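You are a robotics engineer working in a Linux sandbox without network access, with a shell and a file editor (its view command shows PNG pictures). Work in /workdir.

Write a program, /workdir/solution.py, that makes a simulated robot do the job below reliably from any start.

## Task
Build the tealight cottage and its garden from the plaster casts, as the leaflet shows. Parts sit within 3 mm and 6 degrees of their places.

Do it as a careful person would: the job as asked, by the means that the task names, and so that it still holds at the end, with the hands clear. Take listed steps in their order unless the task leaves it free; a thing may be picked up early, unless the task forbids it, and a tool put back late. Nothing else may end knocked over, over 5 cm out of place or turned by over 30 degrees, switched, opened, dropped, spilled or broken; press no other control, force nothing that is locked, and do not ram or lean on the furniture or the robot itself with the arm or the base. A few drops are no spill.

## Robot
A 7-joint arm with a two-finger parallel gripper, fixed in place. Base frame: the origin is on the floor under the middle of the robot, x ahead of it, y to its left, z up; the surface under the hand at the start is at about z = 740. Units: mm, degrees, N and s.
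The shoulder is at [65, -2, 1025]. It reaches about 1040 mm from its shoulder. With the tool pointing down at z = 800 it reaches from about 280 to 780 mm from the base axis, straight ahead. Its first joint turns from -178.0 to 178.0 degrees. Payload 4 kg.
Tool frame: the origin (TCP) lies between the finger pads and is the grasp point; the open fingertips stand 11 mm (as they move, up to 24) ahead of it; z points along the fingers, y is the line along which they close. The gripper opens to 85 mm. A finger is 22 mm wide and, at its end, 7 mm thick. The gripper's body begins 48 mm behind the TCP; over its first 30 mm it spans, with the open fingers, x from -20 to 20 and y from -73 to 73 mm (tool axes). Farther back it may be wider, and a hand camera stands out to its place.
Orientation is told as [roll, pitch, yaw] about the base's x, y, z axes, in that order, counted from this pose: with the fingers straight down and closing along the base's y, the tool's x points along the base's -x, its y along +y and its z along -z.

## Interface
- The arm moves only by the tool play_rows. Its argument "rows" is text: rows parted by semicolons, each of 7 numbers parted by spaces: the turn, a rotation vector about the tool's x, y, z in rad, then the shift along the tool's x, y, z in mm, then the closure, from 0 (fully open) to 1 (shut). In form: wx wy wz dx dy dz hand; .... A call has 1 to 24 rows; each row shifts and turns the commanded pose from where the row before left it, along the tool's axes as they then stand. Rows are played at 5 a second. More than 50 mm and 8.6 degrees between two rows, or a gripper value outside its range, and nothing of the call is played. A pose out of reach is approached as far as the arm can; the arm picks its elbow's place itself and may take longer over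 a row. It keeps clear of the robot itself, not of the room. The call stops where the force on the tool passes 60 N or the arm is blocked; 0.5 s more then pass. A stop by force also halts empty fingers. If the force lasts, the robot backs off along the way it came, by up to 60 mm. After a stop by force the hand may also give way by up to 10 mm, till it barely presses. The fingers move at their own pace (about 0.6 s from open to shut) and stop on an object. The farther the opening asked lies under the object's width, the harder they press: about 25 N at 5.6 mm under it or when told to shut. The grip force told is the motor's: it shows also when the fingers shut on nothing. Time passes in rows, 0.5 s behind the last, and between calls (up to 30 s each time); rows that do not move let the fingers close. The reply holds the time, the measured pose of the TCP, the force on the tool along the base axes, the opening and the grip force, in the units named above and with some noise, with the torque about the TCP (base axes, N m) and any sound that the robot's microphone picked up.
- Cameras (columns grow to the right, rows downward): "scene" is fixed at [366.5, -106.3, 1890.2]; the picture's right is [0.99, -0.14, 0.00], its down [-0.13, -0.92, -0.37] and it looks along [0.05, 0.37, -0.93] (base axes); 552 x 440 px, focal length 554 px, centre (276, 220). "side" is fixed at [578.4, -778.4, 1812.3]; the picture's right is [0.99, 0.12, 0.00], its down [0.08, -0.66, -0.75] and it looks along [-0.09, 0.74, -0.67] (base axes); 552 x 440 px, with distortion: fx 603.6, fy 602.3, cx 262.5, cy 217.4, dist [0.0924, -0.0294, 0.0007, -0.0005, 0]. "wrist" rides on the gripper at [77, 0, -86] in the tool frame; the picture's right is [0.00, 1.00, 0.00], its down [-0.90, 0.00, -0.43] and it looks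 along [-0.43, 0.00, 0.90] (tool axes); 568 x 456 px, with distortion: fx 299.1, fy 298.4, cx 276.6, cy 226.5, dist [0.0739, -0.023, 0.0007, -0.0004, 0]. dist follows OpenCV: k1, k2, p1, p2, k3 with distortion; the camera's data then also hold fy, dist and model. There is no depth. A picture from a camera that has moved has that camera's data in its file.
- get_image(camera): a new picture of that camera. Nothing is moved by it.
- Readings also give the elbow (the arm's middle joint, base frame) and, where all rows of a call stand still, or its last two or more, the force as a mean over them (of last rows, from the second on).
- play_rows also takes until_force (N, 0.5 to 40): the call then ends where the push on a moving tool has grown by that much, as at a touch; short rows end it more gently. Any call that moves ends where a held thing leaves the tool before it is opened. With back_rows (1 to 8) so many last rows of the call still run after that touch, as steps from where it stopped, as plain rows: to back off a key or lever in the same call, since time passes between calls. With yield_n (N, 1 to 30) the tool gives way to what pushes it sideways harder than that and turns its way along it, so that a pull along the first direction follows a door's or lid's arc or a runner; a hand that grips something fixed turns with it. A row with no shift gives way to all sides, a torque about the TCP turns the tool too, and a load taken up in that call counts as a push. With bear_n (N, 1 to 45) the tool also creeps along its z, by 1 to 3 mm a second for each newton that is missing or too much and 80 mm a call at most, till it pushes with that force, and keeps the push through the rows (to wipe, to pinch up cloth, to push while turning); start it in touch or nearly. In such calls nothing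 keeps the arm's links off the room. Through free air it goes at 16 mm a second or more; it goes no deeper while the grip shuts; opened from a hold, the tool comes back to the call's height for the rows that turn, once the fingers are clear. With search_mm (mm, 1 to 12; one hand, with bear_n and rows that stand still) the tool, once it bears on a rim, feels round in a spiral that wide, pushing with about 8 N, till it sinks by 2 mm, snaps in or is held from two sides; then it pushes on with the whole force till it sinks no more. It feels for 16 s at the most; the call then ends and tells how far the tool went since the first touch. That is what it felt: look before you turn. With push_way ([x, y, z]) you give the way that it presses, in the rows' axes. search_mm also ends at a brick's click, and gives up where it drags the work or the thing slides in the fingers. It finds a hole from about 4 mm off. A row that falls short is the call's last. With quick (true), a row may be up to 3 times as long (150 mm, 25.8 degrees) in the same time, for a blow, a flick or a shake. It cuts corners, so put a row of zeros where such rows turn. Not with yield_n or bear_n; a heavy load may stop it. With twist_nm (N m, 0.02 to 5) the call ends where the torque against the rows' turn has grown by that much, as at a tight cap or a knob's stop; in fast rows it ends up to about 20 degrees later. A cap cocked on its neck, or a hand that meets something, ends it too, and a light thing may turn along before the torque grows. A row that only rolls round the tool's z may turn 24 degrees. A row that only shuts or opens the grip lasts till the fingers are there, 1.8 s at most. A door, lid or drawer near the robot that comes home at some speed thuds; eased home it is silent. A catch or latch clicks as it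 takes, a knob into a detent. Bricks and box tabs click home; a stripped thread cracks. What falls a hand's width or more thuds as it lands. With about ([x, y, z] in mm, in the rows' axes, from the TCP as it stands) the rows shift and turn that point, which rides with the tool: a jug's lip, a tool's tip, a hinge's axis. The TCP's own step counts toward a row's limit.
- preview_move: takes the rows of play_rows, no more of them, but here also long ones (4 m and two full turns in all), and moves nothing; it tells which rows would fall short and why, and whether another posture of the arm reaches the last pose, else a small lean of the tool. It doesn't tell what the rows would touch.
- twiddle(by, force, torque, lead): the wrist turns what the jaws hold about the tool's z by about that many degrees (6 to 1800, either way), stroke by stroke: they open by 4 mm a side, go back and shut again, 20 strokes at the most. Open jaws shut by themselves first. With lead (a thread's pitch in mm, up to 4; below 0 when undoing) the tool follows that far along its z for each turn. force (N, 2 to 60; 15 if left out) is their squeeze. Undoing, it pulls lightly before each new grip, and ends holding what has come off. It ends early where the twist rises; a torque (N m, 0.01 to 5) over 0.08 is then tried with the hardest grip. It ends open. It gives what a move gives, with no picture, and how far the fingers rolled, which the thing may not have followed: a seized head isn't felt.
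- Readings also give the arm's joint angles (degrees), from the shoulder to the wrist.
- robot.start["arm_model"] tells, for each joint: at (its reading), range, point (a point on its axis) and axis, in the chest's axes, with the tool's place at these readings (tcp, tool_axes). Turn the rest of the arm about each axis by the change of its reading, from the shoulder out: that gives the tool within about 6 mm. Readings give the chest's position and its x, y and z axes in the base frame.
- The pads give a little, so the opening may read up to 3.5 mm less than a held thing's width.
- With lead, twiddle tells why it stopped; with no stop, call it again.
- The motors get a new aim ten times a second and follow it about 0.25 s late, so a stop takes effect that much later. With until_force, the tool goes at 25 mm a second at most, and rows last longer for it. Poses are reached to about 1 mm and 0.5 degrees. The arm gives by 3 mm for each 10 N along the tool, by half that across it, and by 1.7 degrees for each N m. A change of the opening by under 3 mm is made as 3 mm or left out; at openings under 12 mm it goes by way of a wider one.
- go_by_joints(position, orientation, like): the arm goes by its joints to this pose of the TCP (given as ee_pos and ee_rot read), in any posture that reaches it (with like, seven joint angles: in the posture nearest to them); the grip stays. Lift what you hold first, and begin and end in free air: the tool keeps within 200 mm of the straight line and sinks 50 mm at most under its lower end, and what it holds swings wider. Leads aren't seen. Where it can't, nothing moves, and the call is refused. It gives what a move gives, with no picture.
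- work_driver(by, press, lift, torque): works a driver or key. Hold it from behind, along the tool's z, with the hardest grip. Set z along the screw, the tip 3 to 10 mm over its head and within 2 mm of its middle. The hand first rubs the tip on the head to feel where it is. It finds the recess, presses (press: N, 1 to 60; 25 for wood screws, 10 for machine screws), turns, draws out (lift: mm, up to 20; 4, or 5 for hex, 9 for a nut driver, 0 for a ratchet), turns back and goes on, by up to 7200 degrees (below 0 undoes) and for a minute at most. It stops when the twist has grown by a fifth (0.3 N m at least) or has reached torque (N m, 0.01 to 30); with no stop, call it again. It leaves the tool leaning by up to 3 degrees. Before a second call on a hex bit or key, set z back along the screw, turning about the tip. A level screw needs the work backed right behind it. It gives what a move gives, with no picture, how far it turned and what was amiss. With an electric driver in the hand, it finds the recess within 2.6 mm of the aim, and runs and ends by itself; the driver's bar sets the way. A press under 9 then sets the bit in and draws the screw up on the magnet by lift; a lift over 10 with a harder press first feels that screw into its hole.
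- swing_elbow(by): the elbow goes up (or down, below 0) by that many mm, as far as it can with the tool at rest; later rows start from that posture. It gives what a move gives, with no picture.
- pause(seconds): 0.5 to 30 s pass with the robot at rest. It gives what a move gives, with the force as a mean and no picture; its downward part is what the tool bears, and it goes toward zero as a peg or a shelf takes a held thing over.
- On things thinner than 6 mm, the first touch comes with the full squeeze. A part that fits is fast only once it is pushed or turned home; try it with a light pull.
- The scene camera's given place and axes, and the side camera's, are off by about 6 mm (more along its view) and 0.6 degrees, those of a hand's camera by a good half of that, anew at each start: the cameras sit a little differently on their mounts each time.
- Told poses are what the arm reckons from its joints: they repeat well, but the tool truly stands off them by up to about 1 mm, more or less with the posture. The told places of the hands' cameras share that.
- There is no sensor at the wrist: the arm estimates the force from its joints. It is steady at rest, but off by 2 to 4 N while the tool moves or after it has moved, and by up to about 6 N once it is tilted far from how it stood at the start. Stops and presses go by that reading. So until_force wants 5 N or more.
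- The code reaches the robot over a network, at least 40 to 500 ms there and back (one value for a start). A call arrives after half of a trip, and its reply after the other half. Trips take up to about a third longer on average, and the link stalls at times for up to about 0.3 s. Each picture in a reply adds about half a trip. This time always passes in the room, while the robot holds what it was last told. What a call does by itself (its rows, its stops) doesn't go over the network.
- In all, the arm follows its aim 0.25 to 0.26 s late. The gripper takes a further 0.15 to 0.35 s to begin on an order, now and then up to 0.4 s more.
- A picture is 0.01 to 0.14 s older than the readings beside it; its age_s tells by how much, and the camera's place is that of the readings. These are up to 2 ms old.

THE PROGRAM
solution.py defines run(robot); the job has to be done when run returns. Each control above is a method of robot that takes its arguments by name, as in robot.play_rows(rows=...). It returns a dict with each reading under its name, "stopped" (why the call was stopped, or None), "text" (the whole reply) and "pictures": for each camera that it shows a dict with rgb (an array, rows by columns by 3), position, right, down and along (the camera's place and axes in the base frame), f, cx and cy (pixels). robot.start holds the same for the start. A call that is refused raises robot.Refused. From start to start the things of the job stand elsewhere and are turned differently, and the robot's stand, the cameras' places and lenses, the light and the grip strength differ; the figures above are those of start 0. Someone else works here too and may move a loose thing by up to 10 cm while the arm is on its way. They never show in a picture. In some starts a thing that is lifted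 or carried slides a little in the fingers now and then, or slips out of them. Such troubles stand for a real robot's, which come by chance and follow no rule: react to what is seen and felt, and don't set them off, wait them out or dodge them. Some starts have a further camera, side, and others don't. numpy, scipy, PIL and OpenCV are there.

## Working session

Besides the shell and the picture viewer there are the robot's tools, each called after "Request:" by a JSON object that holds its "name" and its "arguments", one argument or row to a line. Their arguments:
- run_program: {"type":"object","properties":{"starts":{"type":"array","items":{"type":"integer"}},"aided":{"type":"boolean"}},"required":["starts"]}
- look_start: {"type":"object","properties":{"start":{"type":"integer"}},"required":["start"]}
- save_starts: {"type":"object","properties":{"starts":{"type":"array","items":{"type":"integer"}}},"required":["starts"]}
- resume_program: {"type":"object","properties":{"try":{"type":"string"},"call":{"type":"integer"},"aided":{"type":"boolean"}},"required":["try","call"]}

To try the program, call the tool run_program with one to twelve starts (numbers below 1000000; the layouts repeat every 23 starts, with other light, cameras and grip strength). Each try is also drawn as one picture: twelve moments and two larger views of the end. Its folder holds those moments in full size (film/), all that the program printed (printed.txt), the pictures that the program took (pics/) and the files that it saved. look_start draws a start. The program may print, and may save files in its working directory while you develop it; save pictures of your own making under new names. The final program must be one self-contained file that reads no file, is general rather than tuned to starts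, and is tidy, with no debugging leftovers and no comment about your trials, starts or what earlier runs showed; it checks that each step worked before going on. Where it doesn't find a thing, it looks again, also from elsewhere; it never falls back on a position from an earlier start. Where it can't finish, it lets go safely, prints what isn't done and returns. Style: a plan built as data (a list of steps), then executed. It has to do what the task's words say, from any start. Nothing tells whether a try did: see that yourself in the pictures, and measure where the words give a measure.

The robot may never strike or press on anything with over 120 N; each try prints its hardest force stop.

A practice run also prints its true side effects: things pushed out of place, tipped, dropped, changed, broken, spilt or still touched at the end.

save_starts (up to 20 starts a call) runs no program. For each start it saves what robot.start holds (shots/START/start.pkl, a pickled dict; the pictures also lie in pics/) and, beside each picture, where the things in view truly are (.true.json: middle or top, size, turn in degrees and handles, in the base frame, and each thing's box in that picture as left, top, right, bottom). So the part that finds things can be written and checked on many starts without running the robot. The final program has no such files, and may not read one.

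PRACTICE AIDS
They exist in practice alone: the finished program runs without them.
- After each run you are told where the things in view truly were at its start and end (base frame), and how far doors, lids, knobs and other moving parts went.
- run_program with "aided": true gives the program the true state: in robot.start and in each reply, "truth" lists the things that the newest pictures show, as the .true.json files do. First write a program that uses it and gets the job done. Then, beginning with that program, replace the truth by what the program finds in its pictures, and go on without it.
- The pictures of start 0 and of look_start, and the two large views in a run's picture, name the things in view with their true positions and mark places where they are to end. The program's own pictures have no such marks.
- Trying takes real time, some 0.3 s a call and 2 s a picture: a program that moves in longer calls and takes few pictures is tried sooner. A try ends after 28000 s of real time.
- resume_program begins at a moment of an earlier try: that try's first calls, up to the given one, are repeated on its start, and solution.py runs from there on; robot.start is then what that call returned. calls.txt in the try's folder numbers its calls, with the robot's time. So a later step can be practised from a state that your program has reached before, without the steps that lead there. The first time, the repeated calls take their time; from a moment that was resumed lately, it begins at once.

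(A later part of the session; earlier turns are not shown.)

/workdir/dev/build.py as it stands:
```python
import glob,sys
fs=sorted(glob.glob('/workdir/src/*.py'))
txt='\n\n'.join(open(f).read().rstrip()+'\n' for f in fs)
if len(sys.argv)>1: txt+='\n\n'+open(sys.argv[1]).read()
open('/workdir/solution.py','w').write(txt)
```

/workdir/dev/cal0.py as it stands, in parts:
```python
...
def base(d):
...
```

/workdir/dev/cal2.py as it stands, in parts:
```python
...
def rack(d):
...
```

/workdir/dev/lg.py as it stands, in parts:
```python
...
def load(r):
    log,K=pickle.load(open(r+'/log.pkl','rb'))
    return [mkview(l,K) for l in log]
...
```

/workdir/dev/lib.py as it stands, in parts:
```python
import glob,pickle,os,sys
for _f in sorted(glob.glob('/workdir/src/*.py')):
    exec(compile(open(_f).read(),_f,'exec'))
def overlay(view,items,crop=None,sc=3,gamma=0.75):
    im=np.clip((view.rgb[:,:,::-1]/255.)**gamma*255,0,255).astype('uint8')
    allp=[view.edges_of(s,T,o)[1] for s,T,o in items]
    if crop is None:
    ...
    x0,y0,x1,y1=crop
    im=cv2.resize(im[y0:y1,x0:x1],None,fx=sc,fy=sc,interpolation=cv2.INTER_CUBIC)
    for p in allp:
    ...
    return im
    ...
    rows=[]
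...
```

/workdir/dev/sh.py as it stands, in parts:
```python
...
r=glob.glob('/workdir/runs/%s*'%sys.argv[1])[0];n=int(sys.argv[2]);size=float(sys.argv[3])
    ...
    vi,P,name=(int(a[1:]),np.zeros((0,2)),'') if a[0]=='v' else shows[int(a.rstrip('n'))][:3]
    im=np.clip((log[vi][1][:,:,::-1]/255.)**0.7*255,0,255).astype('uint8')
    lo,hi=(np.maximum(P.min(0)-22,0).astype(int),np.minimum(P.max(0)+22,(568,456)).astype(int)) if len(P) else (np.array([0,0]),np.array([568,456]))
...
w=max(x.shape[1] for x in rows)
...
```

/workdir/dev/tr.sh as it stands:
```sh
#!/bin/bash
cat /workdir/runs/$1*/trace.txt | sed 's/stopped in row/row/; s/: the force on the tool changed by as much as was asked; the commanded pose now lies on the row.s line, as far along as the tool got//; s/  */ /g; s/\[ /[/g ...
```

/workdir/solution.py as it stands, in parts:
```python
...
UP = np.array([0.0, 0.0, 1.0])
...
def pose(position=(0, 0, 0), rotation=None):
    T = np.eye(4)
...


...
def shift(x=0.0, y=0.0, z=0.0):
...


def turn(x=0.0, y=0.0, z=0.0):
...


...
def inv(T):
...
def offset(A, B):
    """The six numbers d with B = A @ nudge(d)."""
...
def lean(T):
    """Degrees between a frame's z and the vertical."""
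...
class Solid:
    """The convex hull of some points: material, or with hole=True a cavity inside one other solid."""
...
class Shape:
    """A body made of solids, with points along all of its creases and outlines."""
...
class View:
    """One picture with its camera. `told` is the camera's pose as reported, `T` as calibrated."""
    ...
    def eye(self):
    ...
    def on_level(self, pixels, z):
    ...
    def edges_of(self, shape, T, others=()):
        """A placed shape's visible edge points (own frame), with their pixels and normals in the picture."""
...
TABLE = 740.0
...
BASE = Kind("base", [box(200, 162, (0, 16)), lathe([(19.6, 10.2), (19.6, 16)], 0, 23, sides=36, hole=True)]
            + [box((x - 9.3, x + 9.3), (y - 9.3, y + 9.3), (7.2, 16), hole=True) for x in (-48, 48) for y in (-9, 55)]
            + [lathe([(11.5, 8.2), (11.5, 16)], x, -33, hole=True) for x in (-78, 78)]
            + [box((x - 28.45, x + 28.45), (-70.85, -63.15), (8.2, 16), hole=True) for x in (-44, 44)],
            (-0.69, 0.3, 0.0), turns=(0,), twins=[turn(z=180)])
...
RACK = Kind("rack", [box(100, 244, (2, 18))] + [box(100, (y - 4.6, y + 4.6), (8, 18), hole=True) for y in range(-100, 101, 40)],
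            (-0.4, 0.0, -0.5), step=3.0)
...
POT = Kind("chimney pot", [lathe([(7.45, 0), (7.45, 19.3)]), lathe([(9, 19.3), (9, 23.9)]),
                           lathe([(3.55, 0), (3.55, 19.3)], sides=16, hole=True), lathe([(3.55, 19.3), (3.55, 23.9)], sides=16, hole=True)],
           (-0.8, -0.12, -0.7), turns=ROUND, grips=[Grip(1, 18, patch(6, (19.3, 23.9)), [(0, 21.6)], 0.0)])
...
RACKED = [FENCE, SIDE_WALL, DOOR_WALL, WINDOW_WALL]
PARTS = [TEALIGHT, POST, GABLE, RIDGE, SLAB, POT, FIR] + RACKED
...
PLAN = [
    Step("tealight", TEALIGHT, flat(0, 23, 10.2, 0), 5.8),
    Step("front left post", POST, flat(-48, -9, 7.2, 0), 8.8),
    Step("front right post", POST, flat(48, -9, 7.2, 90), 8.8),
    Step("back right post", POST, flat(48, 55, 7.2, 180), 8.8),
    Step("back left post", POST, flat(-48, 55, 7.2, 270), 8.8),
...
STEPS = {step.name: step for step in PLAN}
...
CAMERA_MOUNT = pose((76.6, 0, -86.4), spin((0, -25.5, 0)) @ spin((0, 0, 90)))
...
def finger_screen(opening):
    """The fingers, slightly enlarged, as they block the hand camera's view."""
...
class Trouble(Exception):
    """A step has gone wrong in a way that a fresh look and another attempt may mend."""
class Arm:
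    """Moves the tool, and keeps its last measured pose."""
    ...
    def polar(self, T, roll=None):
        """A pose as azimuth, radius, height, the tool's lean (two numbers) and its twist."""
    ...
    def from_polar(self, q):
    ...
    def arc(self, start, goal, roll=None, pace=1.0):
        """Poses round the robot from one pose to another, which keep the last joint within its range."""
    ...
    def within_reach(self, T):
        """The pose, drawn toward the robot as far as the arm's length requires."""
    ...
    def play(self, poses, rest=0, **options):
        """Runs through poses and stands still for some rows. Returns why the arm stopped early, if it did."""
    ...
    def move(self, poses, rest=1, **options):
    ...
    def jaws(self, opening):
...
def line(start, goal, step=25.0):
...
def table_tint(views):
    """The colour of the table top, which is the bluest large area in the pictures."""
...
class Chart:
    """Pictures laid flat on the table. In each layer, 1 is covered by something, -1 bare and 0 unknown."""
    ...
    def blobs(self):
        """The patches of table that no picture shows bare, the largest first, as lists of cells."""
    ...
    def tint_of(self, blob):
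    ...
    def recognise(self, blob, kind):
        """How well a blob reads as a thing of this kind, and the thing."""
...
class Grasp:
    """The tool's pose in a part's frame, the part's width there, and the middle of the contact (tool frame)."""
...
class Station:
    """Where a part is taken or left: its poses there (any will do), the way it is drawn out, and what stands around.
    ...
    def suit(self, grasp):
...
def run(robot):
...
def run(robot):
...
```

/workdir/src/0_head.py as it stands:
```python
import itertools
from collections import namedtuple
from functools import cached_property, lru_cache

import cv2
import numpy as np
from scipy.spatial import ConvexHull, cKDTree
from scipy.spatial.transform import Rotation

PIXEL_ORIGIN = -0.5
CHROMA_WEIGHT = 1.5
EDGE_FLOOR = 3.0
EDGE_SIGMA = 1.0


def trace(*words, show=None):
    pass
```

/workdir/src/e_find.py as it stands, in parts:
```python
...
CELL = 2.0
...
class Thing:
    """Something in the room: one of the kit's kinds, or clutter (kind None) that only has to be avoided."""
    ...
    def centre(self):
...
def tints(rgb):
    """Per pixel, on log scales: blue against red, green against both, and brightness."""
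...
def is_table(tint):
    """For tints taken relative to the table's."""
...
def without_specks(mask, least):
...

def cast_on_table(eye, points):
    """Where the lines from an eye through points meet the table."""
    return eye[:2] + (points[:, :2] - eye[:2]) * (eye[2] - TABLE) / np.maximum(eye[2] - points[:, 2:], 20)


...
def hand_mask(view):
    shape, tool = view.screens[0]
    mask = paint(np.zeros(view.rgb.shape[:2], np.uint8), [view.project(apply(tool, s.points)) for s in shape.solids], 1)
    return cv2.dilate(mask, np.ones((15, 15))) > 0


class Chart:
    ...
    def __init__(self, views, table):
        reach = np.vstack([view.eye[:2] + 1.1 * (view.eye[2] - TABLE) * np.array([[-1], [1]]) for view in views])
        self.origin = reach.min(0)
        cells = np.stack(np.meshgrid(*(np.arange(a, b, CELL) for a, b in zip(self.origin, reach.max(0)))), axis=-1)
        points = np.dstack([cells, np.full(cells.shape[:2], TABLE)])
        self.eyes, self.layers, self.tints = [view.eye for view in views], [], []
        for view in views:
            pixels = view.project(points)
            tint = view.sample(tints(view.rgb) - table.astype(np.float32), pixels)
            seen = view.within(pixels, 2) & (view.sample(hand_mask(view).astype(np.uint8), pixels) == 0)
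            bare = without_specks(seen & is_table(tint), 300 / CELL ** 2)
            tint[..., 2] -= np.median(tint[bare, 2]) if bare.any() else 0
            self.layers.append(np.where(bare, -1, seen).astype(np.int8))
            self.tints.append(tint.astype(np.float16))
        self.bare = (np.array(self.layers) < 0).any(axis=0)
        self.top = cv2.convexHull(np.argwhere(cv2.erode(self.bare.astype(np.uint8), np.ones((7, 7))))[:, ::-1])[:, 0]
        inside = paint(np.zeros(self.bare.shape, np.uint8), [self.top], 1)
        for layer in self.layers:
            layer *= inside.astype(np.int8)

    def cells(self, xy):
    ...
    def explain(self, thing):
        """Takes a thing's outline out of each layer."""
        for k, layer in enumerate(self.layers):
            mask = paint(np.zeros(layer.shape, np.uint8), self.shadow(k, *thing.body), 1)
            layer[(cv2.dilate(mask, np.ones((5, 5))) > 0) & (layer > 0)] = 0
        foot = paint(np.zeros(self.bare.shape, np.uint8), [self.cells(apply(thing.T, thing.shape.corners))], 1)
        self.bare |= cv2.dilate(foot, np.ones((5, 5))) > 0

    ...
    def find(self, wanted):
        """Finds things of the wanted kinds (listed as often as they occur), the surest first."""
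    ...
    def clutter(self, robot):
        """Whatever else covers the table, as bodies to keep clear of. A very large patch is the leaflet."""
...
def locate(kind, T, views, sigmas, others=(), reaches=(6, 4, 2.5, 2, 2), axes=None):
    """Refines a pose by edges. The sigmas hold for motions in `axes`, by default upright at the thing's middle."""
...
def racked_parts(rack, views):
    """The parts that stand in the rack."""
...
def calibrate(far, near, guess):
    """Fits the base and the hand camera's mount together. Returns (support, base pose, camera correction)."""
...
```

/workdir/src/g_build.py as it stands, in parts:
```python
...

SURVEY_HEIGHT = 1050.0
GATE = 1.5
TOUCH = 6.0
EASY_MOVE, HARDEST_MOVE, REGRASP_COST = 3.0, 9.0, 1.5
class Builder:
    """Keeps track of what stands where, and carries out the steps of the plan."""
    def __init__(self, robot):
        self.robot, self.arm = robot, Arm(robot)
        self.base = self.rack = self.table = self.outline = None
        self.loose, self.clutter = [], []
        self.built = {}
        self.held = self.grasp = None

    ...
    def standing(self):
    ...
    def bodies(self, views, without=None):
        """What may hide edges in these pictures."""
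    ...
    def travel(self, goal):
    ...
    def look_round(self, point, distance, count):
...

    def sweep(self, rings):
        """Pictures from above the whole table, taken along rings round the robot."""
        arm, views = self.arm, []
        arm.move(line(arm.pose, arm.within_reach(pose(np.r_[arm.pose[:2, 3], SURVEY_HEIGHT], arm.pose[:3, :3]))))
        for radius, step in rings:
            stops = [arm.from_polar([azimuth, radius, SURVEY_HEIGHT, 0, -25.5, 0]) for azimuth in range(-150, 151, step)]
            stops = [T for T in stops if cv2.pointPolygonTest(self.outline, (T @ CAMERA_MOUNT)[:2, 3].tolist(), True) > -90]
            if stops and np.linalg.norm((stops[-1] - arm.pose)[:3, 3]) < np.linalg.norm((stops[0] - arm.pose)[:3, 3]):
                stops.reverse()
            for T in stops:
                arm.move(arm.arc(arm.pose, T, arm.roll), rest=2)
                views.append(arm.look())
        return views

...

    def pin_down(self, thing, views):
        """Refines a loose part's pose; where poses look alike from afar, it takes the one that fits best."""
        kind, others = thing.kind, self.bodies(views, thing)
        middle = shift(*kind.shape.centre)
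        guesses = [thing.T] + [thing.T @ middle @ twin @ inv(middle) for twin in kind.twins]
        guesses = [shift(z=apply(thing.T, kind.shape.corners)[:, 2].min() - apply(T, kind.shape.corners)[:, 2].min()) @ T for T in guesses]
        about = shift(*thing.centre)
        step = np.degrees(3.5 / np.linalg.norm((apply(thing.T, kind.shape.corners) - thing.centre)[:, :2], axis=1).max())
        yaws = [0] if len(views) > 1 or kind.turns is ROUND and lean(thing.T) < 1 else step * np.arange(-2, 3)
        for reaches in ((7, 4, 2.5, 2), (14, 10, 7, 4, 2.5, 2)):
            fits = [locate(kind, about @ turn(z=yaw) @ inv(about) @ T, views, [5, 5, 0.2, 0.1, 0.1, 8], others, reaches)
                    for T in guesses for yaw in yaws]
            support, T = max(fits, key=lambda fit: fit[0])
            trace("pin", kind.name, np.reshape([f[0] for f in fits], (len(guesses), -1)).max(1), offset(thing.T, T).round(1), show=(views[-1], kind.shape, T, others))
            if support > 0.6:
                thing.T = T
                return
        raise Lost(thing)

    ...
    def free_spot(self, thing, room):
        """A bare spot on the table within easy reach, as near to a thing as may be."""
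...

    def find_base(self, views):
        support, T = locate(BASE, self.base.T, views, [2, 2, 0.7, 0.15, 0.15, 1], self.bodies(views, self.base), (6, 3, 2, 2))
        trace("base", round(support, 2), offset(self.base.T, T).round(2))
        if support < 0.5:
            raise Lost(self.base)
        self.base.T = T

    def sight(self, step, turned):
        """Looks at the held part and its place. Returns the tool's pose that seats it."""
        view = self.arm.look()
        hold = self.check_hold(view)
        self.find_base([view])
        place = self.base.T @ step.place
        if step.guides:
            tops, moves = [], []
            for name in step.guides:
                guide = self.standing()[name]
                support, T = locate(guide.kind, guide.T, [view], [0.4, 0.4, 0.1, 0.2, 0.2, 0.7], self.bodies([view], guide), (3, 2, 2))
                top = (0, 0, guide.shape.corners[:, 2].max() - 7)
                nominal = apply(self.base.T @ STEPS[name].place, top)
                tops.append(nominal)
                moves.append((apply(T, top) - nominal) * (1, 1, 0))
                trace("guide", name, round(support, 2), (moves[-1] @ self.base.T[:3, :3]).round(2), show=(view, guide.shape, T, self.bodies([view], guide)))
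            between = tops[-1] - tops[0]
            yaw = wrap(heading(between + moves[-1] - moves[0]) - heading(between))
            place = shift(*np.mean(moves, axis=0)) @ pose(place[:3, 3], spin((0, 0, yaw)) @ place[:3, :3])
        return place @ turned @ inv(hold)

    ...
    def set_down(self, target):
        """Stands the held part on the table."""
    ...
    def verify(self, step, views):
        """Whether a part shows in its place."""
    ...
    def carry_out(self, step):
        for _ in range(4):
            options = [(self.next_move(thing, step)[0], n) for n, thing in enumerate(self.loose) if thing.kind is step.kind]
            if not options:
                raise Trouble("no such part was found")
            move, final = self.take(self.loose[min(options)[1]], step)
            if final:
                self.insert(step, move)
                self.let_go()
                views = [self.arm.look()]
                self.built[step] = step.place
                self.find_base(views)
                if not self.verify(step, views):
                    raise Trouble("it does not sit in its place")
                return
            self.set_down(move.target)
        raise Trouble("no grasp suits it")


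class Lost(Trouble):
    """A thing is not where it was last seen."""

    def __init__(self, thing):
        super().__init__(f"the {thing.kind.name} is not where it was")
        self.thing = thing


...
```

```bash
cd /workdir; dev/tr.sh 012 | grep -E "^stock"; python3 dev/sh.py 012 2 560 v128 v130
```

```text
stock [('window wall', 323.0, 461.0), ('door wall', 294.0, 434.0), ('side wall', 265.0, 406.0), ('side wall', 237.0, 378.0), ('fence', 208.0, 350.0), ('fence', 179.0, 322.0), ('post', 326.0, 116.0), ('post', 248.0, 190.0), ('gable', 188.0, 498.0), ('slab', 814.0, 238.0), ('gable', -8.0, 564.0), ('post', 74.0, 482.0), ('slab', 800.0, 60.0), ('fir', 574.0, 2.0), ('fir', 570.0, 126.0), ('ridge', 484.0, 126.0), ('post', 526.0, 396.0), ('tealight', 620.0, 232.0)]
```

View /workdir/view/a.png

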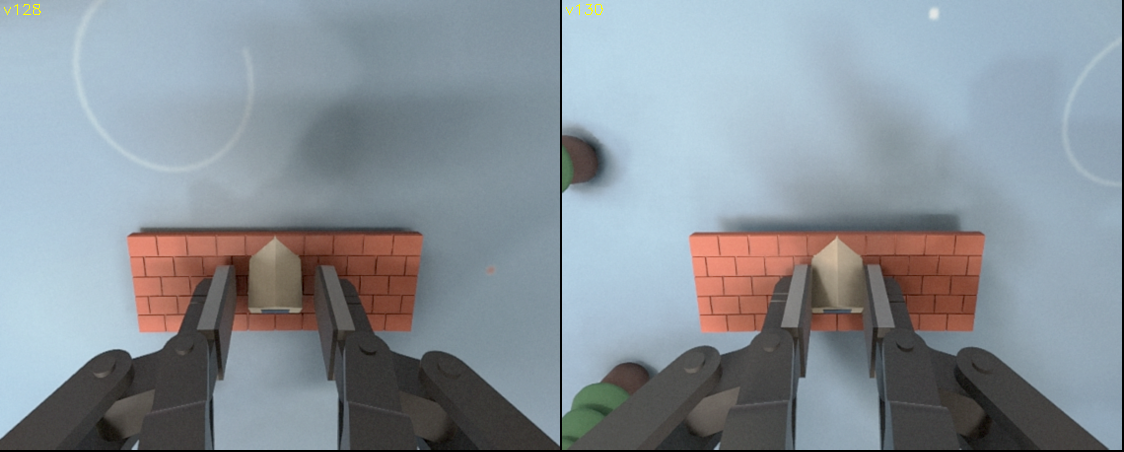

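```bash
cd /workdir; cat dev/lg.py; cat dev/s5.py; cat > /tmp/a.py <<'E'
import pickle,numpy as np,sys
exec(open('/workdir/solution.py').read().split('def _debug')[0].rsplit('def run(robot)',1)[0])
np.set_printoptions(precision=2,suppress=True,linewidth=200)
log,K=pickle.load(open('runs/012_start0/log.pkl','rb'));shows,c=pickle.load(open('runs/012_start0/shows.pkl','rb'))
def mk(i,corr=np.eye(4)):
    _,rgb,told,op=log[i]
    p=dict(K,rgb=rgb,position=told[:3,3],right=told[:3,0],down=told[:3,1],along=told[:3,2])
    v=View(p,corr);v.tool=v.told@inv(CAMERA_MOUNT);v.opening=op;v.screens=[(finger_screen(int(round(op))),v.tool)];return v
n=0
while (log[n][2]@inv(CAMERA_MOUNT))[2,3]>1000:n+=1
print(n)
views=[mk(i,c) for i in range(n)]
ch=Chart(views,table_tint(views))
for b in ch.blobs(): print(len(b)*4,ch.origin+2*b.mean(0),ch.tint_of(b),round(ch.recognise(b,POT)[0],2))
cov=((np.array(ch.layers)>0).any(0)&~ch.bare)
cv2.imwrite('view/a.png',(cov*255).astype('uint8')[::-1])
E
python3 /tmp/a.py
```

```text
exec(open('/workdir/dev/lib.py').read())
np.set_printoptions(precision=2,suppress=True,linewidth=170)
import time,json
def mkview(l,K,corr=np.eye(4)):
    tag,rgb,told,o=l[:4]
    p=dict(K,rgb=rgb,position=told[:3,3],right=told[:3,0],down=told[:3,1],along=told[:3,2])
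    v=View(p,corr);v.tool=v.told@inv(CAMERA_MOUNT);v.opening=o;v.screens=[(finger_screen(int(round(o))),v.tool)];v.tag=tag
    return v
def load(r):
    log,K=pickle.load(open(r+'/log.pkl','rb'))
    return [mkview(l,K) for l in log]
def truth(s):
    th={}
    for f in glob.glob(f'/workdir/shots/{s%23}/pics/*.true.json'):
        for t in json.load(open(f))['things']: th[(t['name'],tuple(t['centre']))]=t
    return list(th.values())
exec(open('/workdir/dev/lg.py').read())
ims=[]
for r in sys.argv[1:]:
    A=load(r);V=[v for v in A if v.tag=='survey'];C=[v for v in A if v.tag=='cal']
    tt=table_tint(V)
    if not os.path.exists(r+'/corr.pkl'):
        s,T,corr=calibrate(V,C,Chart(V,tt).find([BASE])[0].T);pickle.dump((corr,T),open(r+'/corr.pkl','wb'))
    corr,T=pickle.load(open(r+'/corr.pkl','rb'))
    for v in A: v.T=v.told@corr
    t=time.time();ch=Chart(V,tt);ch.explain(Thing(BASE,T))
    rack=ch.find([RACK])[0];s,rack.T=locate(RACK,rack.T,V,[5,5,0,0,0,3]);print(r,'rack',round(s,2))
    R=racked_parts(rack,V,RACKED)
    for x in R: ch.explain(x)
    F=ch.find([s.kind for s in PLAN if s.kind not in RACKED]);CL=ch.clutter(np.zeros(3))
    print('\n',len(F),len(CL),'; '.join('%s%s %.2f'%(x.kind.name,'' if x.T[2,2]>.99 else '(LYING)',x.merit) for x in F),'%.1fs'%(time.time()-t))
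    im=np.zeros(ch.bare.shape+(3,),'uint8');im[ch.bare]=(120,70,30)
    for th in F+R+CL+[rack]:
        for s in th.shape.material: cv2.polylines(im,[cv2.convexHull(ch.cells(apply(th.T,s.points)).round().astype('int32'))],True,(0,255,255) if th.kind else (0,0,255))
    x,y,w,h=cv2.boundingRect(ch.top);ims.append(im[y:y+h,x:x+w][::-1])
    pickle.dump([(x.kind and x.kind.name,x.T,None if x.kind else x.shape.corners) for x in [Thing(BASE,T),rack]+R+F+CL],open(r+'/world.pkl','wb'))
tile(ims,3)
11
97708 [625.91 581.74] [-0.42 -0.01  0.29] 0.0
32436 [395.43 270.52] [-0.67  0.31  0.04] 0.0
22308 [248.24 388.53] [-0.41 -0.02 -0.48] 0.0
14456 [993.99 237.07] [-0.45 -0.01 -0.31] 0.0
5492 [815.98 238.53] [-1.22 -0.25 -0.25] 0.16
5480 [803.25  58.22] [-1.23 -0.25 -0.28] 0.07
1792 [190.05 500.72] [-0.41  0.01  0.12] 0.18
1780 [ -7.92 566.33] [-0.48  0.01 -0.13] 0.26
1228 [483.48 125.05] [-0.36 -0.04 -0.3 ] 0.34
676 [621.29 232.14] [-0.3  -0.02  0.34] 0.0
468 [466.9  901.18] [-0.38  0.01  0.33] 0.0
308 [247.41 186.4 ] [-0.39  0.02 -0.78] 0.35
292 [573.64   1.39] [-0.28  0.37 -0.92] 0.0
260 [322.42 114.7 ] [-0.36  0.   -0.77] 0.44
240 [569.9  124.96] [-0.29  0.35 -0.93] 0.0
160 [ 72.6  480.36] [-0.33 -0.   -0.67] 0.36
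108 [400.22 903.59] [-0.33 -0.04 -0.44] 0.1
104 [524.76 400.27] [-0.39  0.   -0.59] 0.34
104 [402.3  884.96] [-0.31 -0.03 -0.3 ] 0.22
```

```bash
cd /workdir; python3 - <<'E'
import re
p='src/e_find.py';s=open(p).read()
s=s.replace('''        self.eyes, self.layers, self.tints = [view.eye for view in views], [], []
''','''        self.eyes, self.layers, self.tints = [view.eye for view in views], [], []
        self.bare = np.zeros(cells.shape[:2], bool)
''')
s=s.replace('''            self.tints.append(tint.astype(np.float16))
        self.bare = (np.array(self.layers) < 0).any(axis=0)
''','''            self.tints.append(tint.astype(np.float16))
            self.bare |= seen & ~grown(without_specks(seen & ~bare, 80 / CELL ** 2), 1)
''')
s=s.replace('''def cast_on_table''','''def grown(mask, cells):
    return cv2.dilate(mask.astype(np.uint8), np.ones((2 * cells + 1, 2 * cells + 1))) > 0


def cast_on_table''')
s=s.replace("return cv2.dilate(mask, np.ones((15, 15))) > 0","return grown(mask, 7)")
s=s.replace("layer[(cv2.dilate(mask, np.ones((5, 5))) > 0) & (layer > 0)] = 0","layer[grown(mask, 2) & (layer > 0)] = 0")
s=s.replace("self.bare |= cv2.dilate(foot, np.ones((5, 5))) > 0","self.bare |= grown(foot, 3)")
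open(p,'w').write(s)
E
python3 dev/build.py; python3 /tmp/a.py
```

```text
11
99104 [623.6 580.2] [-0.42 -0.01  0.29] 0.0
34088 [395.61 270.86] [-0.67  0.31  0.04] 0.0
23984 [248.89 389.62] [-0.4  -0.02 -0.48] 0.0
15220 [993.1  236.03] [-0.45 -0.01 -0.3 ] 0.0
6356 [816.34 238.47] [-1.21 -0.25 -0.25] 0.16
6264 [803.45  58.46] [-1.22 -0.25 -0.28] 0.07
2440 [ -8.24 566.08] [-0.48  0.01 -0.13] 0.26
2436 [189.89 500.54] [-0.41  0.01  0.17] 0.17
1912 [483.51 125.09] [-0.36 -0.04 -0.3 ] 0.35
936 [621.6  232.24] [-0.3  -0.02  0.34] 0.0
692 [397.73 893.77] [-0.28 -0.03 -0.41] 0.23
496 [247.07 186.3 ] [-0.39  0.02 -0.75] 0.36
472 [573.89   1.54] [-0.28  0.37 -0.91] 0.0
444 [322.86 114.76] [-0.36  0.   -0.73] 0.44
424 [570.41 124.62] [-0.29  0.36 -0.88] 0.0
412 [385.17 924.27] [-0.32 -0.01 -0.43] 0.17
312 [ 73.17 480.94] [-0.33 -0.   -0.63] 0.36
308 [463.86 901.29] [-0.38  0.01  0.36] 0.0
276 [525.69 398.57] [-0.38  0.   -0.57] 0.34
192 [729.13  51.55] [-0.77 -0.12 -0.99] 0.74
192 [569.34 204.17] [-0.77 -0.11 -0.84] 0.72
```

```bash
cd /workdir; python3 - <<'E'
p='src/g_build.py';s=open(p).read()
a=s.index('    def sweep(self, rings):');b=s.index('    def pin_down(')
s=s[:a]+'''    def sweep(self):
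        """Pictures from above the whole table, taken along rings round the robot; other rings each time."""
        arm, views = self.arm, []
        arm.move(line(arm.pose, arm.within_reach(pose(np.r_[arm.pose[:2, 3], SURVEY_HEIGHT], arm.pose[:3, :3]))))
        for radius, step in next(self.rings):
            stops = [arm.from_polar([azimuth, radius, SURVEY_HEIGHT, 0, -25.5, 0]) for azimuth in range(-150, 151, step)]
            stops = [T for T in stops if cv2.pointPolygonTest(self.outline, (T @ CAMERA_MOUNT)[:2, 3].tolist(), True) > -90]
            if stops and np.linalg.norm((stops[-1] - arm.pose)[:3, 3]) < np.linalg.norm((stops[0] - arm.pose)[:3, 3]):
                stops.reverse()
            for T in stops:
                arm.move(arm.arc(arm.pose, T, arm.roll), rest=2)
                views.append(arm.look())
        return views

    def survey(self):
        """Lists all that stands on the table, and looks again while something is missing."""
        for _ in range(3):
            views = self.sweep()
            self.table = table_tint(views)
            try:
                self.place_base(views)
                self.take_stock(views)
                return
            except Trouble as trouble:
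                print(f"Looking again: {trouble}.")
        if not self.calibrated:
            raise Trouble("the base was not found")

    def place_base(self, views):
        """Finds the base. The first time, it also calibrates the hand camera on it."""
        if self.calibrated and self.base_shows(views, reaches=(3, 2)):
            return
        chart = Chart(views, self.table)
        found = chart.find([BASE])
        if not found:
            raise Trouble("the base was not found")
        guesses = [found[0].T, found[0].T @ BASE.twins[0]]
        self.base = Thing(BASE, max(guesses, key=lambda T: T[:3, 0] @ (self.base or found[0]).T[:3, 0]))
        self.rack, self.loose, self.clutter = None, [], chart.clutter(self.arm.shoulder)
        if self.calibrated:
            return self.pin_down(self.base, self.look_round(self.base.centre, 300, 3))
        azimuth, radius = self.arm.polar(self.base.T)[:2]
        near = []
        for tilt, twist in [(0, -135), (0, -45), (0, 45), (0, 135), (-25, 0)]:
            self.travel(self.arm.from_polar([azimuth, min(radius, 640), TABLE + 130, 0, tilt, twist]))
            near.append(self.arm.look())
        support, T, correction = calibrate(views, near, self.base.T)
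        trace("calibrated", round(support, 2), offset(np.eye(4), correction).round(2))
        if support < 0.75:
            raise Lost(self.base)
        self.base.T, self.arm.correction, self.calibrated = T, correction, True
        for view in views:
            view.T = view.told @ correction

    def take_stock(self, views):
        """Finds the rack, the parts that are still needed, and the clutter."""
        chart = Chart(views, self.table)
        for thing in [self.base, *self.standing().values()]:
            chart.explain(thing)
        wanted = [step.kind for step in PLAN if step not in self.built]
        self.rack, self.loose = next(iter(chart.find([RACK])), None), []
        self.clutter = chart.clutter(self.arm.shoulder)
        if self.rack and set(wanted) & set(RACKED):
            close = self.look_round(self.rack.centre + 20 * UP, 270, 3)
            self.rack.T = locate(RACK, self.rack.T, close, [5, 5, 0, 0, 0, 4], reaches=(10, 6, 4, 2, 2))[1]
            self.loose = racked_parts(self.rack, close)
        for thing in self.loose:
            chart.explain(thing)
        self.loose += chart.find(lacking(wanted, self.loose))
        self.clutter = chart.clutter(self.arm.shoulder)
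        trace("stock", len(self.clutter), [(t.kind.name, *t.centre[:2].round(), round(lean(t.T))) for t in self.loose])
        if lacking(wanted, self.loose):
            raise Trouble("no " + ", ".join(kind.name for kind in lacking(wanted, self.loose)) + " in sight")

'''+s[b:]
s=s.replace('''        self.base = self.rack = self.table = self.outline = None
        self.loose, self.clutter = [], []
''','''        self.outline = table_outline(View(robot.start["pictures"]["scene"]))
        self.rings = itertools.cycle(SURVEY_RINGS)
        self.calibrated = False
        self.base = self.rack = self.table = None
        self.loose, self.clutter = [], []
''')
s=s.replace('''SURVEY_HEIGHT = 1050.0
''','''SURVEY_HEIGHT = 1050.0
SURVEY_RINGS = [[(350, 30), (640, 20)], [(420, 23), (700, 17)], [(290, 35), (500, 25), (680, 21)]]
''')
s=s.replace('''    def find_base(self, views):
        support, T = locate(BASE, self.base.T, views, [2, 2, 0.7, 0.15, 0.15, 1], self.bodies(views, self.base), (6, 3, 2, 2))
        trace("base", round(support, 2), offset(self.base.T, T).round(2))
        if support < 0.5:
            raise Lost(self.base)
        self.base.T = T
''','''    def base_shows(self, views, reaches=(6, 3, 2, 2)):
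        """Whether the base shows where it was last seen; if so, its pose is brought up to date."""
        support, T = locate(BASE, self.base.T, views, [2, 2, 0.7, 0.15, 0.15, 1], self.bodies(views, self.base), reaches)
        trace("base", round(support, 2), offset(self.base.T, T).round(2))
        if support > 0.5:
            self.base.T = T
        return support > 0.5
''')
s=s.replace('''        self.find_base([view])
''','''        if not self.base_shows([view]):
            raise Lost(self.base)
''')
s=s.replace('''                self.built[step] = step.place
                self.find_base(views)
                if not self.verify(step, views):
                    raise Trouble("it does not sit in its place")
                return
''','''                if not (self.base_shows(views) and self.verify(step, views)):
                    raise Trouble("it does not sit in its place")
                self.built[step] = step.place
                return
''')
a=s.index('class Lost(')
s=s[:a].rstrip()+'''

    def free_hand(self):
        """Sets down whatever the hand still holds, and leaves it open."""
        arm = self.arm
        arm.play([], rest=3)
        if self.held and arm.opening > self.grasp.width - 4:
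            arm.play(line(arm.pose, shift(z=30) @ arm.pose, 10))
            part = Thing(self.held.kind, arm.pose @ self.held.T)
            room = self.room()
            spot = self.free_spot(part, room)
            bench = Station(arm, room, [spot @ turn(z=yaw) for yaw in range(0, 360, 30)], 40 * UP, 45)
            self.set_down(bench.suit(self.grasp)[1])
        self.held = None
        arm.jaws(60)

    def see_through(self, step):
        """Carries out a step; after a mishap it takes stock anew and tries again."""
        for _ in range(ATTEMPTS):
            try:
                return self.carry_out(step)
            except Trouble as trouble:
                print(f"{step.name}: {trouble}.")
                trace("TROUBLE", trouble)
            self.free_hand()
            self.survey()
        raise Trouble(f"the {step.name} could not be set")


'''+s[a:s.index('def run(robot)')]+'''def lacking(kinds, things):
    return list((Counter(kinds) - Counter(thing.kind for thing in things)).elements())


def run(robot):
    builder = Builder(robot)
    builder.survey()
    for step in PLAN:
        trace("STEP", step.name)
        builder.see_through(step)
'''
s=s.replace("GATE = 1.5\n","ATTEMPTS = 4\nGATE = 1.5\n")
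open(p,'w').write(s)
p='src/0_head.py';s=open(p).read()
s=s.replace("import namedtuple","import Counter, namedtuple");open(p,'w').write(s)
p='src/e_find.py';s=open(p).read()
s=s.replace('''def grown(''','''def table_outline(view):
    """The table's rough outline, from a fixed camera's picture."""
    top = is_table(tints(view.rgb) - table_tint([view]))
    top = without_specks(cv2.morphologyEx(top.astype(np.uint8), cv2.MORPH_OPEN, np.ones((5, 5))) > 0, 1500)
    return cv2.convexHull(view.on_level(np.argwhere(top)[::5, ::-1], TABLE)[:, :2].astype(np.float32))


def grown(''')
open(p,'w').write(s)
E
cat > dev/t_debug.py <<'E'
def _debug():
    import pickle,time,traceback,base64
    global trace,run
    np.set_printoptions(precision=2,suppress=True,linewidth=200,legacy='1.25')
    log=[];lines=[];shows=[];state={'calls':0};saves={}
    KINDS={k.name:k for k in PARTS+[BASE,RACK]}
    look=Arm.look
    def mylook(self):
        v=look(self);v.index=len(log);log.append(('v',cv2.imencode('.png',v.rgb)[1],v.told,v.opening));return v
    Arm.look=mylook
    def pack(t): return t and (t.kind and t.kind.name,t.T,None if t.kind else t.shape.corners)
    def unpack(p): return p and (Thing(KINDS[p[0]],p[1]) if p[0] else Thing(None,p[1],Shape([Solid(p[2])])))
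    def save(name):
        b=state['b']
        saves[name]=dict(calls=state['calls'],base=pack(b.base),rack=pack(b.rack),loose=[pack(t) for t in b.loose],clutter=[pack(t) for t in b.clutter],
            built={s.name:T for s,T in b.built.items()},corr=b.arm.correction,bias=b.arm.bias,table=b.table,outline=b.outline,closure=b.arm.closure,
            scene=state['scene'],held=pack(b.held),grasp=b.grasp and (b.grasp.kind.name,b.grasp.tool,b.grasp.width,b.grasp.contact),step=state.get('step'))
    init=Builder.__init__
    def myinit(self,robot):
        if RESUME:
            S=pickle.loads(base64.b64decode(RESUME));state['calls']=S['calls'];state['first']=S['step']
            robot.start['pictures']=dict(robot.start.get('pictures') or {},**S['scene'])
        state['scene']={k:dict(v) for k,v in robot.start['pictures'].items()}
        init(self,robot);state['b']=self
        if RESUME:
            self.base,self.rack=unpack(S['base']),unpack(S['rack']);self.loose=[unpack(p) for p in S['loose']];self.clutter=[unpack(p) for p in S['clutter']]
            self.built={STEPS[n]:T for n,T in S['built'].items()};self.arm.correction=S['corr'];self.table=S['table'];self.calibrated=True;self.arm.closure=S['closure']
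            self.arm.bias=S['bias'];self.held=unpack(S['held']);self.grasp=S['grasp'] and Grasp(KINDS[S['grasp'][0]],*S['grasp'][1:])
            survey=self.survey
            def first(): 
                self.survey=survey
                if S['mode']=='trouble': self.free_hand();survey()
                if S['mode']=='survey': survey()
            self.survey=first
    Builder.__init__=myinit
    see=Builder.see_through
    def mysee(self,step):
        if step in self.built: return
        state['step']=step.name;save(step.name);lines.append('STEP %s @%d'%(step.name,state['calls']));see(self,step)
        if step.name==STOP: raise KeyboardInterrupt
    Builder.see_through=mysee
    def trace(*w,show=None):
        tag=''
        if w[0]=='STEP': return
        if w[0]=='TROUBLE':
            n='T%d'%sum(k[0]=='T' for k in saves);save(n);w=w+(n,'@%d'%state['calls'])
        if show:
            v,shape,T,others=show;tag='[%d/%d] '%(len(shows),v.index)
            shows.append((v.index,v.edges_of(shape,T,others)[1],str(w[0]),T))
        lines.append(tag+' '.join(str(x) for x in w))
    class Counted:
        def __init__(self,robot): self.r=robot;self.start=dict(robot.start);self.Refused=robot.Refused
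        def __getattr__(self,n):
            f=getattr(self.r,n)
            def g(**k):
                state['calls']+=1;r=f(**k);state['clock']=r.get('clock')
                t=r.get('text','')
                extra=[l for l in t.split('\n') if 'sound' in l or 'heard' in l or 'thud' in l]
                if extra: lines.append('SOUND @%d '%state['calls']+' '.join(extra))
                if r.get('stopped') and 'as much as was asked' not in r['stopped']: lines.append('STOP @%d '%state['calls']+r['stopped'])
                return r
            return g
    real=run
    def run(robot):
        t0=time.process_time()
        try: real(Counted(robot))
        except KeyboardInterrupt: pass
        except Exception:
            lines.append(traceback.format_exc());print(lines[-1][-500:])
        b=state['b']
        print('built',len(b.built),'presses',sum(l.startswith('pressed') for l in lines))
        open('trace.txt','w').write('\n'.join(lines)+'\ncpu %.0f\n'%(time.process_time()-t0))
        pickle.dump((log,{k:v for k,v in state['scene']['wrist'].items() if k!='rgb'}),open('log.pkl','wb'))
        pickle.dump((shows,b.arm.correction),open('shows.pkl','wb'));pickle.dump(saves,open('saves.pkl','wb'))
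_debug()
E
cat > dev/build.py <<'E'
# build.py [debug|file] [stop=STEP] [from=RUN:NAME[:survey]]
import glob,sys,pickle,base64
fs=sorted(glob.glob('/workdir/src/*.py'))
txt='\n\n'.join(open(f).read().rstrip()+'\n' for f in fs)
opt=dict(a.split('=') for a in sys.argv[2:])
res=None
if 'from' in opt:
    r,n,*m=opt['from'].split(':');d=glob.glob('/workdir/runs/%s*'%r)[0]
    S=pickle.load(open(d+'/saves.pkl','rb'))[n];S['mode']=m[0] if m else 'trouble' if n[0]=='T' else 'step'
    res=base64.b64encode(pickle.dumps(S)).decode();print(d.split('/')[-1],'call',S['calls'])
if len(sys.argv)>1: txt+='\n\nRESUME=%r\nSTOP=%r\n'%(res,opt.get('stop'))+open('/workdir/dev/t_debug.py' if sys.argv[1]=='debug' else sys.argv[1]).read()
open('/workdir/solution.py','w').write(txt)
E
sed -i 's/im=np.clip((log\[vi\]\[1\]\[:,:,::-1\]/im=np.clip((cv2.imdecode(log[vi][1],1)[:,:,::-1]/' dev/sh.py
python3 dev/build.py debug; python3 -c "exec(open('solution.py').read())"; df -h /workdir | tail -1; du -sh runs
```

```text
/dev/vda        252G  2.1G   80G   3% /
535M	runs
```

Request:
{"name": "run_program", "arguments": {
  "starts": [0]
}}

```text
start 0: the program ran to its end; ended at 1374 s after 688 calls; force stops 0; side effects: none; picture: runs/014_start0/film.png
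truly, at the start (base frame, mm): garden base middle [398.0, 271.0, 748.0], turned -106.0 degrees; battery tealight middle [620.0, 233.0, 757.0], turned -88.0 degrees; corner post middle [326.0, 112.0, 776.0], turned -40.0 degrees; corner post middle [250.0, 188.0, 776.0], turned 152.0 degrees; corner post middle [526.0, 398.0, 776.0], turned -84.0 degrees; corner post middle [74.0, 480.0, 776.0], turned 148.0 degrees; picket fence middle [180.0, 322.0, 764.0], turned -45.0 degrees; picket fence middle [209.0, 350.0, 764.0], turned -45.0 degrees; side wall middle [237.0, 378.0, 776.0], turned -45.0 degrees; side wall middle [265.0, 407.0, 776.0], turned -45.0 degrees; door wall middle [293.0, 435.0, 776.0], turned -45.0 degrees; window wall middle [322.0, 463.0, 776.0], turned -45.0 degrees; cottage gable middle [-9.0, 564.0, 770.0], turned -60.0 degrees; roof slab middle [801.0, 61.0, 754.0], turned -47.0 degrees; chimney pot middle [569.0, 205.0, 752.0], turned -111.0 degrees; potted fir middle [576.0, 1.0, 769.0], turned -29.0 degrees
truly, at the end (base frame, mm): garden base middle [398.0, 271.0, 748.0], turned -106.0 degrees; battery tealight middle [420.0, 264.0, 767.0], turned -78.0 degrees; corner post middle [402.0, 319.0, 783.0], turned -106.0 degrees; corner post middle [437.0, 209.0, 783.0], turned 74.0 degrees; corner post middle [464.0, 302.0, 783.0], turned 165.0 degrees; corner post middle [375.0, 227.0, 783.0], turned -16.0 degrees; picket fence middle [321.0, 246.0, 764.0], turned 74.0 degrees; picket fence middle [346.0, 332.0, 764.0], turned 74.0 degrees; side wall middle [406.0, 218.0, 784.0], turned 164.0 degrees; side wall middle [433.0, 310.0, 784.0], turned 164.0 degrees; door wall middle [388.0, 273.0, 784.0], turned -106.0 degrees; window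 wall middle [451.0, 255.0, 784.0], turned 74.0 degrees; cottage gable middle [433.0, 310.0, 842.0], turned 74.0 degrees; roof slab middle [388.0, 274.0, 842.0], turned -106.0 degrees; chimney pot middle [407.0, 219.0, 873.0], turned 69.0 degrees; potted fir middle [388.0, 355.0, 777.0], turned 134.0 degrees
tealight: the tealight is not where it was.
back left post: no grasp suits it.
built 20 presses 20
```

```bash
cd /workdir; dev/tr.sh 014 | grep -E "^(STEP|TROUBLE|SOUND|STOP|stock|grasp|pressed|cpu)|verify" | cut -c1-330
```

```text
stock 7 [('window wall', 322.0, 462.0, 0), ('door wall', 294.0, 434.0, 0), ('side wall', 265.0, 406.0, 0), ('side wall', 237.0, 378.0, 0), ('fence', 208.0, 350.0, 0), ('fence', 180.0, 322.0, 0), ('gable', 188.0, 497.0, 0), ('slab', 800.0, 61.0, 0), ('fir', 574.0, 1.0, 0), ('post', 326.0, 115.0, 0), ('gable', -8.0, 565.0, 0), ('s
STEP tealight @42
TROUBLE the tealight is not where it was T0 @46
stock 6 [('window wall', 322.0, 462.0, 0), ('door wall', 294.0, 434.0, 0), ('side wall', 265.0, 406.0, 0), ('side wall', 237.0, 377.0, 0), ('fence', 209.0, 349.0, 0), ('fence', 180.0, 321.0, 0), ('gable', 189.0, 498.0, 0), ('slab', 801.0, 60.0, 0), ('fir', 575.0, 0.0, 0), ('slab', 813.0, 236.0, 0), ('gable', -9.0, 564.0, 0), ('c
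grasp True 1.6 38.2 lean 0 0
pressed None [-0.6 0.8 2.6] [0.26 0.19 0.31] depth 5.8
[7/42] verify tealight 0.84 [-0.1 0.41 -0.09 0.06 0.36 0.03]
STEP front left post @109
grasp True 3.2 17.8 lean 30 30
pressed None [-0.1 0.8 1.3] [-0.38 -0.27 0.2] depth 8.8
[16/51] verify front left post 0.95 [-0.4 -0.12 -0.07 -0. 0.46 -0.31]
STEP front right post @141
grasp True 0.0 17.8 lean 0 0
pressed None [-0.4 2.5 1.4] [-0.24 0.1 -0.04] depth 8.8
[25/60] verify front right post 0.94 [-0.19 -0.04 -0.13 0.15 -0.09 -0.83]
STEP back right post @173
grasp True 0.2 17.8 lean 10 10
pressed None [1.4 0.1 1.2] [-0.19 -0.05 0.08] depth 8.8
[31/66] verify back right post 0.95 [-0.07 -0.37 0.02 -0.23 -0.01 -0.23]
STEP back left post @192
TROUBLE no grasp suits it T1 @192
stock 8 [('window wall', 322.0, 462.0, 0), ('door wall', 294.0, 434.0, 0), ('side wall', 265.0, 406.0, 0), ('side wall', 237.0, 378.0, 0), ('fence', 208.0, 350.0, 0), ('fence', 180.0, 322.0, 0), ('gable', 189.0, 499.0, 0), ('slab', 813.0, 237.0, 0), ('slab', 799.0, 61.0, 0), ('fir', 575.0, 1.0, 0), ('chimney pot', 729.0, 53.0, 0
grasp True 0.0 17.8 lean 0 0
pressed None [0.3 0.4 0.9] [-0.23 0.06 0.16] depth 8.8
[43/96] verify back left post 0.87 [0.97 -0.7 0.15 -0.3 -0.41 0.14]
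STEP window wall @270
grasp True 0.0 6.85 lean 0 0
pressed None [1. 0. 3.1] [0.49 0.58 0.06] depth 56
[65/106] verify window wall 0.98 [0.36 0.15 0.22 -0.1 0.08 -0.3]
STEP left wall @301
grasp True 0.0 6.85 lean 0 0
pressed None [0.7 1.2 0.5] [-0.07 -0.42 0.07] depth 56
[87/116] verify left wall 0.99 [0.34 0.03 0.1 0. -0.27 -0.11]
STEP right wall @329
grasp True 0.0 6.85 lean 0 0
pressed None [-0.3 0.3 2.7] [-0.58 -0.11 0.16] depth 56
[100/123] verify right wall 0.99 [0.12 0.15 0.21 -0.1 -0.34 -0.64]
STEP door wall @351
grasp True 0.0 6.85 lean 0 0
pressed None [0.7 1.4 0.8] [0.13 0.03 0.25] depth 56
[113/130] verify door wall 0.98 [0.23 -0.29 0. 0.18 0.08 -0.19]
STEP left gable @374
grasp True 0.0 18 lean 0 0
pressed None [-0.5 0.5 2.6] [0.46 0.25 0.63] depth 7.2
[135/140] verify left gable 0.88 [0.33 0.01 -0.15 0.04 0.09 -0.42]
STEP right gable @406
grasp True 0.0 18 lean 0 0
pressed None [0.8 0.7 1.1] [-0.06 -0.42 0.11] depth 7.2
[148/147] verify right gable 0.88 [-0.12 -0.65 -0.44 -0.04 -0.02 0.01]
STEP ridge @427
grasp True 1.5 15.7 lean 0 0
pressed None [0.5 -0.8 3.4] [-0.53 0.21 0.98] depth 22.3
[158/153] verify ridge 0.93 [-0.55 0.41 1.2 0.08 0.33 0.23]
STEP back slab @447
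grasp False 1.6 22 lean 20 20
grasp True 1.7 22 lean 30 8
pressed None [1.1 0.4 2.3] [-0.19 0.15 0.83] depth 7
[172/163] verify back slab 0.94 [0.63 0.01 0.13 0.54 0.09 0.14]
STEP front slab @488
grasp False 0.9 22 lean 10 10
grasp True 1.7 22 lean 30 8
pressed None [-0.4 0.3 2.] [0.03 -0.61 0.6] depth 7
[190/175] verify front slab 0.78 [-0.57 0.23 0.61 -1.6 -0.08 0.41]
STEP left chimney pot @531
grasp True 0.0 18 lean 0 0
pressed None [0.6 -0.2 3.2] [-0.3 0.6 0.75] depth 11
[200/182] verify left chimney pot 0.87 [0.22 0.12 0.22 0.13 0.12 0.02]
STEP right chimney pot @557
grasp True 0.0 18 lean 0 0
pressed None [0. 0.7 3.8] [-0.52 0.43 1.19] depth 11
[214/191] verify right chimney pot 0.86 [-0. 0.37 -0.08 -0.22 -0.01 -0.]
STEP left fence @584
grasp True 1.0 55 lean 0 0
pressed row 7 [0.4 0.9 2.4] [0.08 0.36 0.9] depth 7.8
[224/201] verify left fence 0.83 [-0.42 0.14 -0.16 0.36 -0.13 -0.37]
STEP right fence @614
grasp True 1.6 55 lean 0 0
pressed None [-0.6 -0.9 2.] [0.56 0.2 0.06] depth 7.8
[231/208] verify right fence 0.85 [0.39 0.32 -0.02 0.61 0.1 -0.16]
STEP left fir @636
grasp True 0.4 30.4 lean 0 0
pressed None [0.6 1.7 2.1] [0.22 0.27 0.31] depth 7.8
[240/217] verify left fir 0.68 [0.1 0.03 -0.17 0.1 -0.29 0.02]
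STEP right fir @666
grasp True 0.8 30.4 lean 0 0
pressed None [0.4 1.1 0.7] [1.05 0.65 -0.28] depth 7.8
[247/224] verify right fir 0.74 [0.28 0.55 0.01 0.15 -0.08 0.]
cpu 290
```

View /workdir/runs/014_start0/film.png

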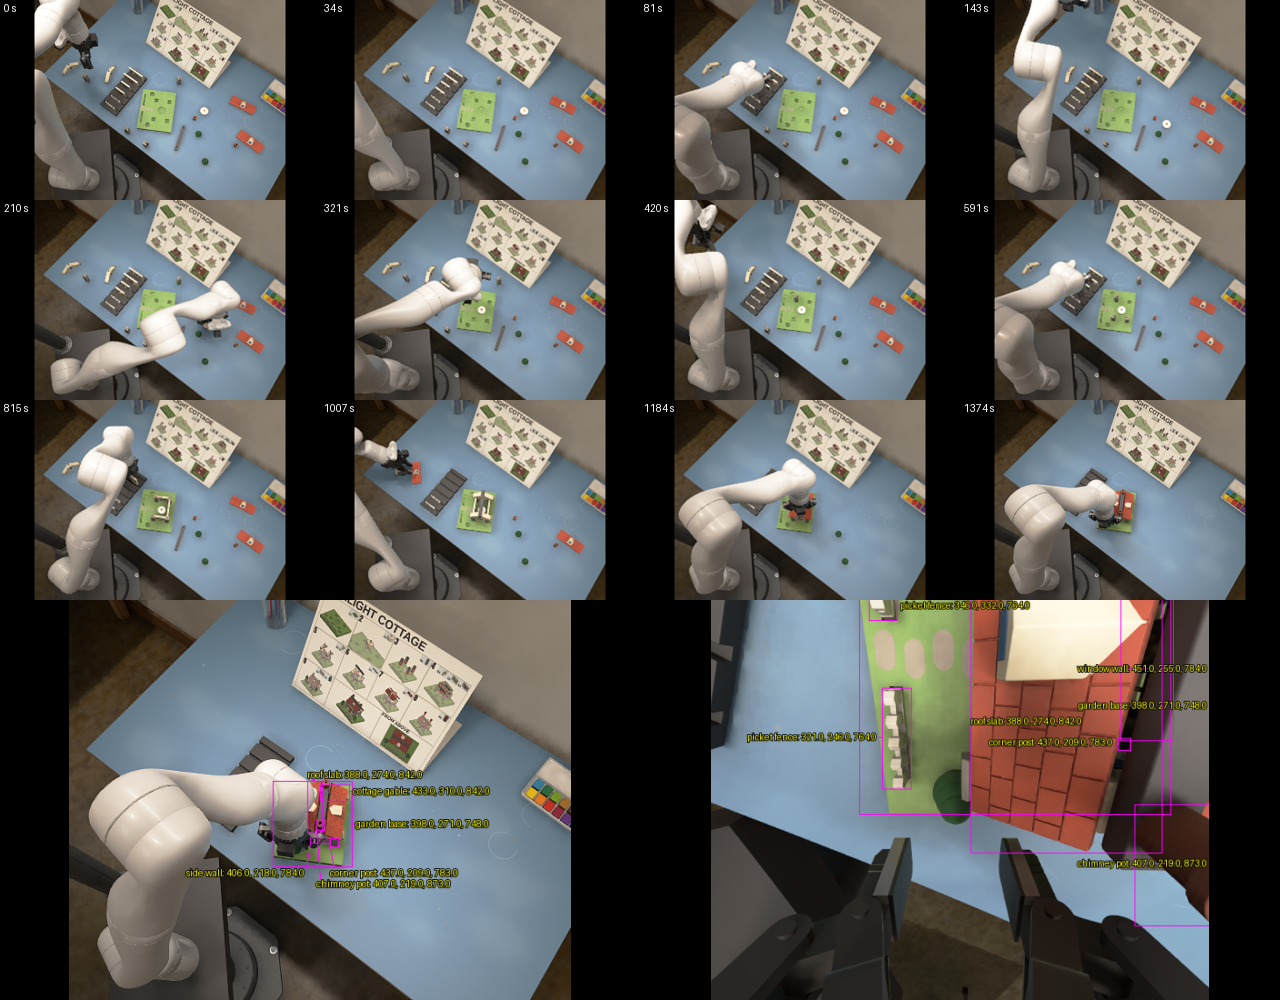

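```bash
cd /workdir; ls view pics runs | head -80; python3 - <<'E'
import pickle,numpy as np
np.set_printoptions(precision=0,suppress=True,linewidth=200)
S=pickle.load(open('runs/014_start0/saves.pkl','rb'))
for n in ['tealight','front left post','window wall']:
    print(n)
    for c in S[n]['clutter']: print('  ',c[2].min(0),c[2].max(0))
print([(p[0],p[1][:2,3]) for p in S['T1']['loose'] if p[0]=='post'])
E
```

```text
pics:

runs:
003_start0
004_start0
005_start4
006_start4
007_start5
008_start0
008_start10
008_start2
008_start3
008_start6
008_start9
009_start0
010_start0
011_start0
012_start0
013_start0
014_start0

view:
a.png
b.png
m0.png
m1.png
m2.png
m3.png
tealight
   [392. 349.   0.] [895. 858. 265.]
   [910. 143.   0.] [1072.  339.   70.]
   [368. 909.   0.] [398. 941.  70.]
   [448. 891.   0.] [476. 915.  70.]
   [378. 885.   0.] [404. 917.  70.]
   [386. 875.   0.] [408. 897.  70.]
   [356. 867.   0.] [372. 879.  70.]
front left post
   [272. 201.   0.] [820. 667. 265.]
   [911. 140.   0.] [1085.  352.   70.]
   [373. 882.   0.] [405. 914.  70.]
   [367. 906.   0.] [389. 930.  70.]
   [347. 894.   0.] [363. 912.  70.]
   [397. 874.   0.] [409. 890.  70.]
window wall
   [391. 375.   0.] [869. 859. 265.]
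   [911. 143.   0.] [1079.  353.   70.]
   [375. 919.   0.] [405. 965.  70.]
   [377. 893.   0.] [409. 935.  70.]
   [387. 873.   0.] [409. 897.  70.]
   [351. 901.   0.] [369. 923.  70.]
   [365. 857.   0.] [381. 873.  70.]
   [363. 875.   0.] [375. 897.  70.]
[('post', array([527., 398.]))]
```

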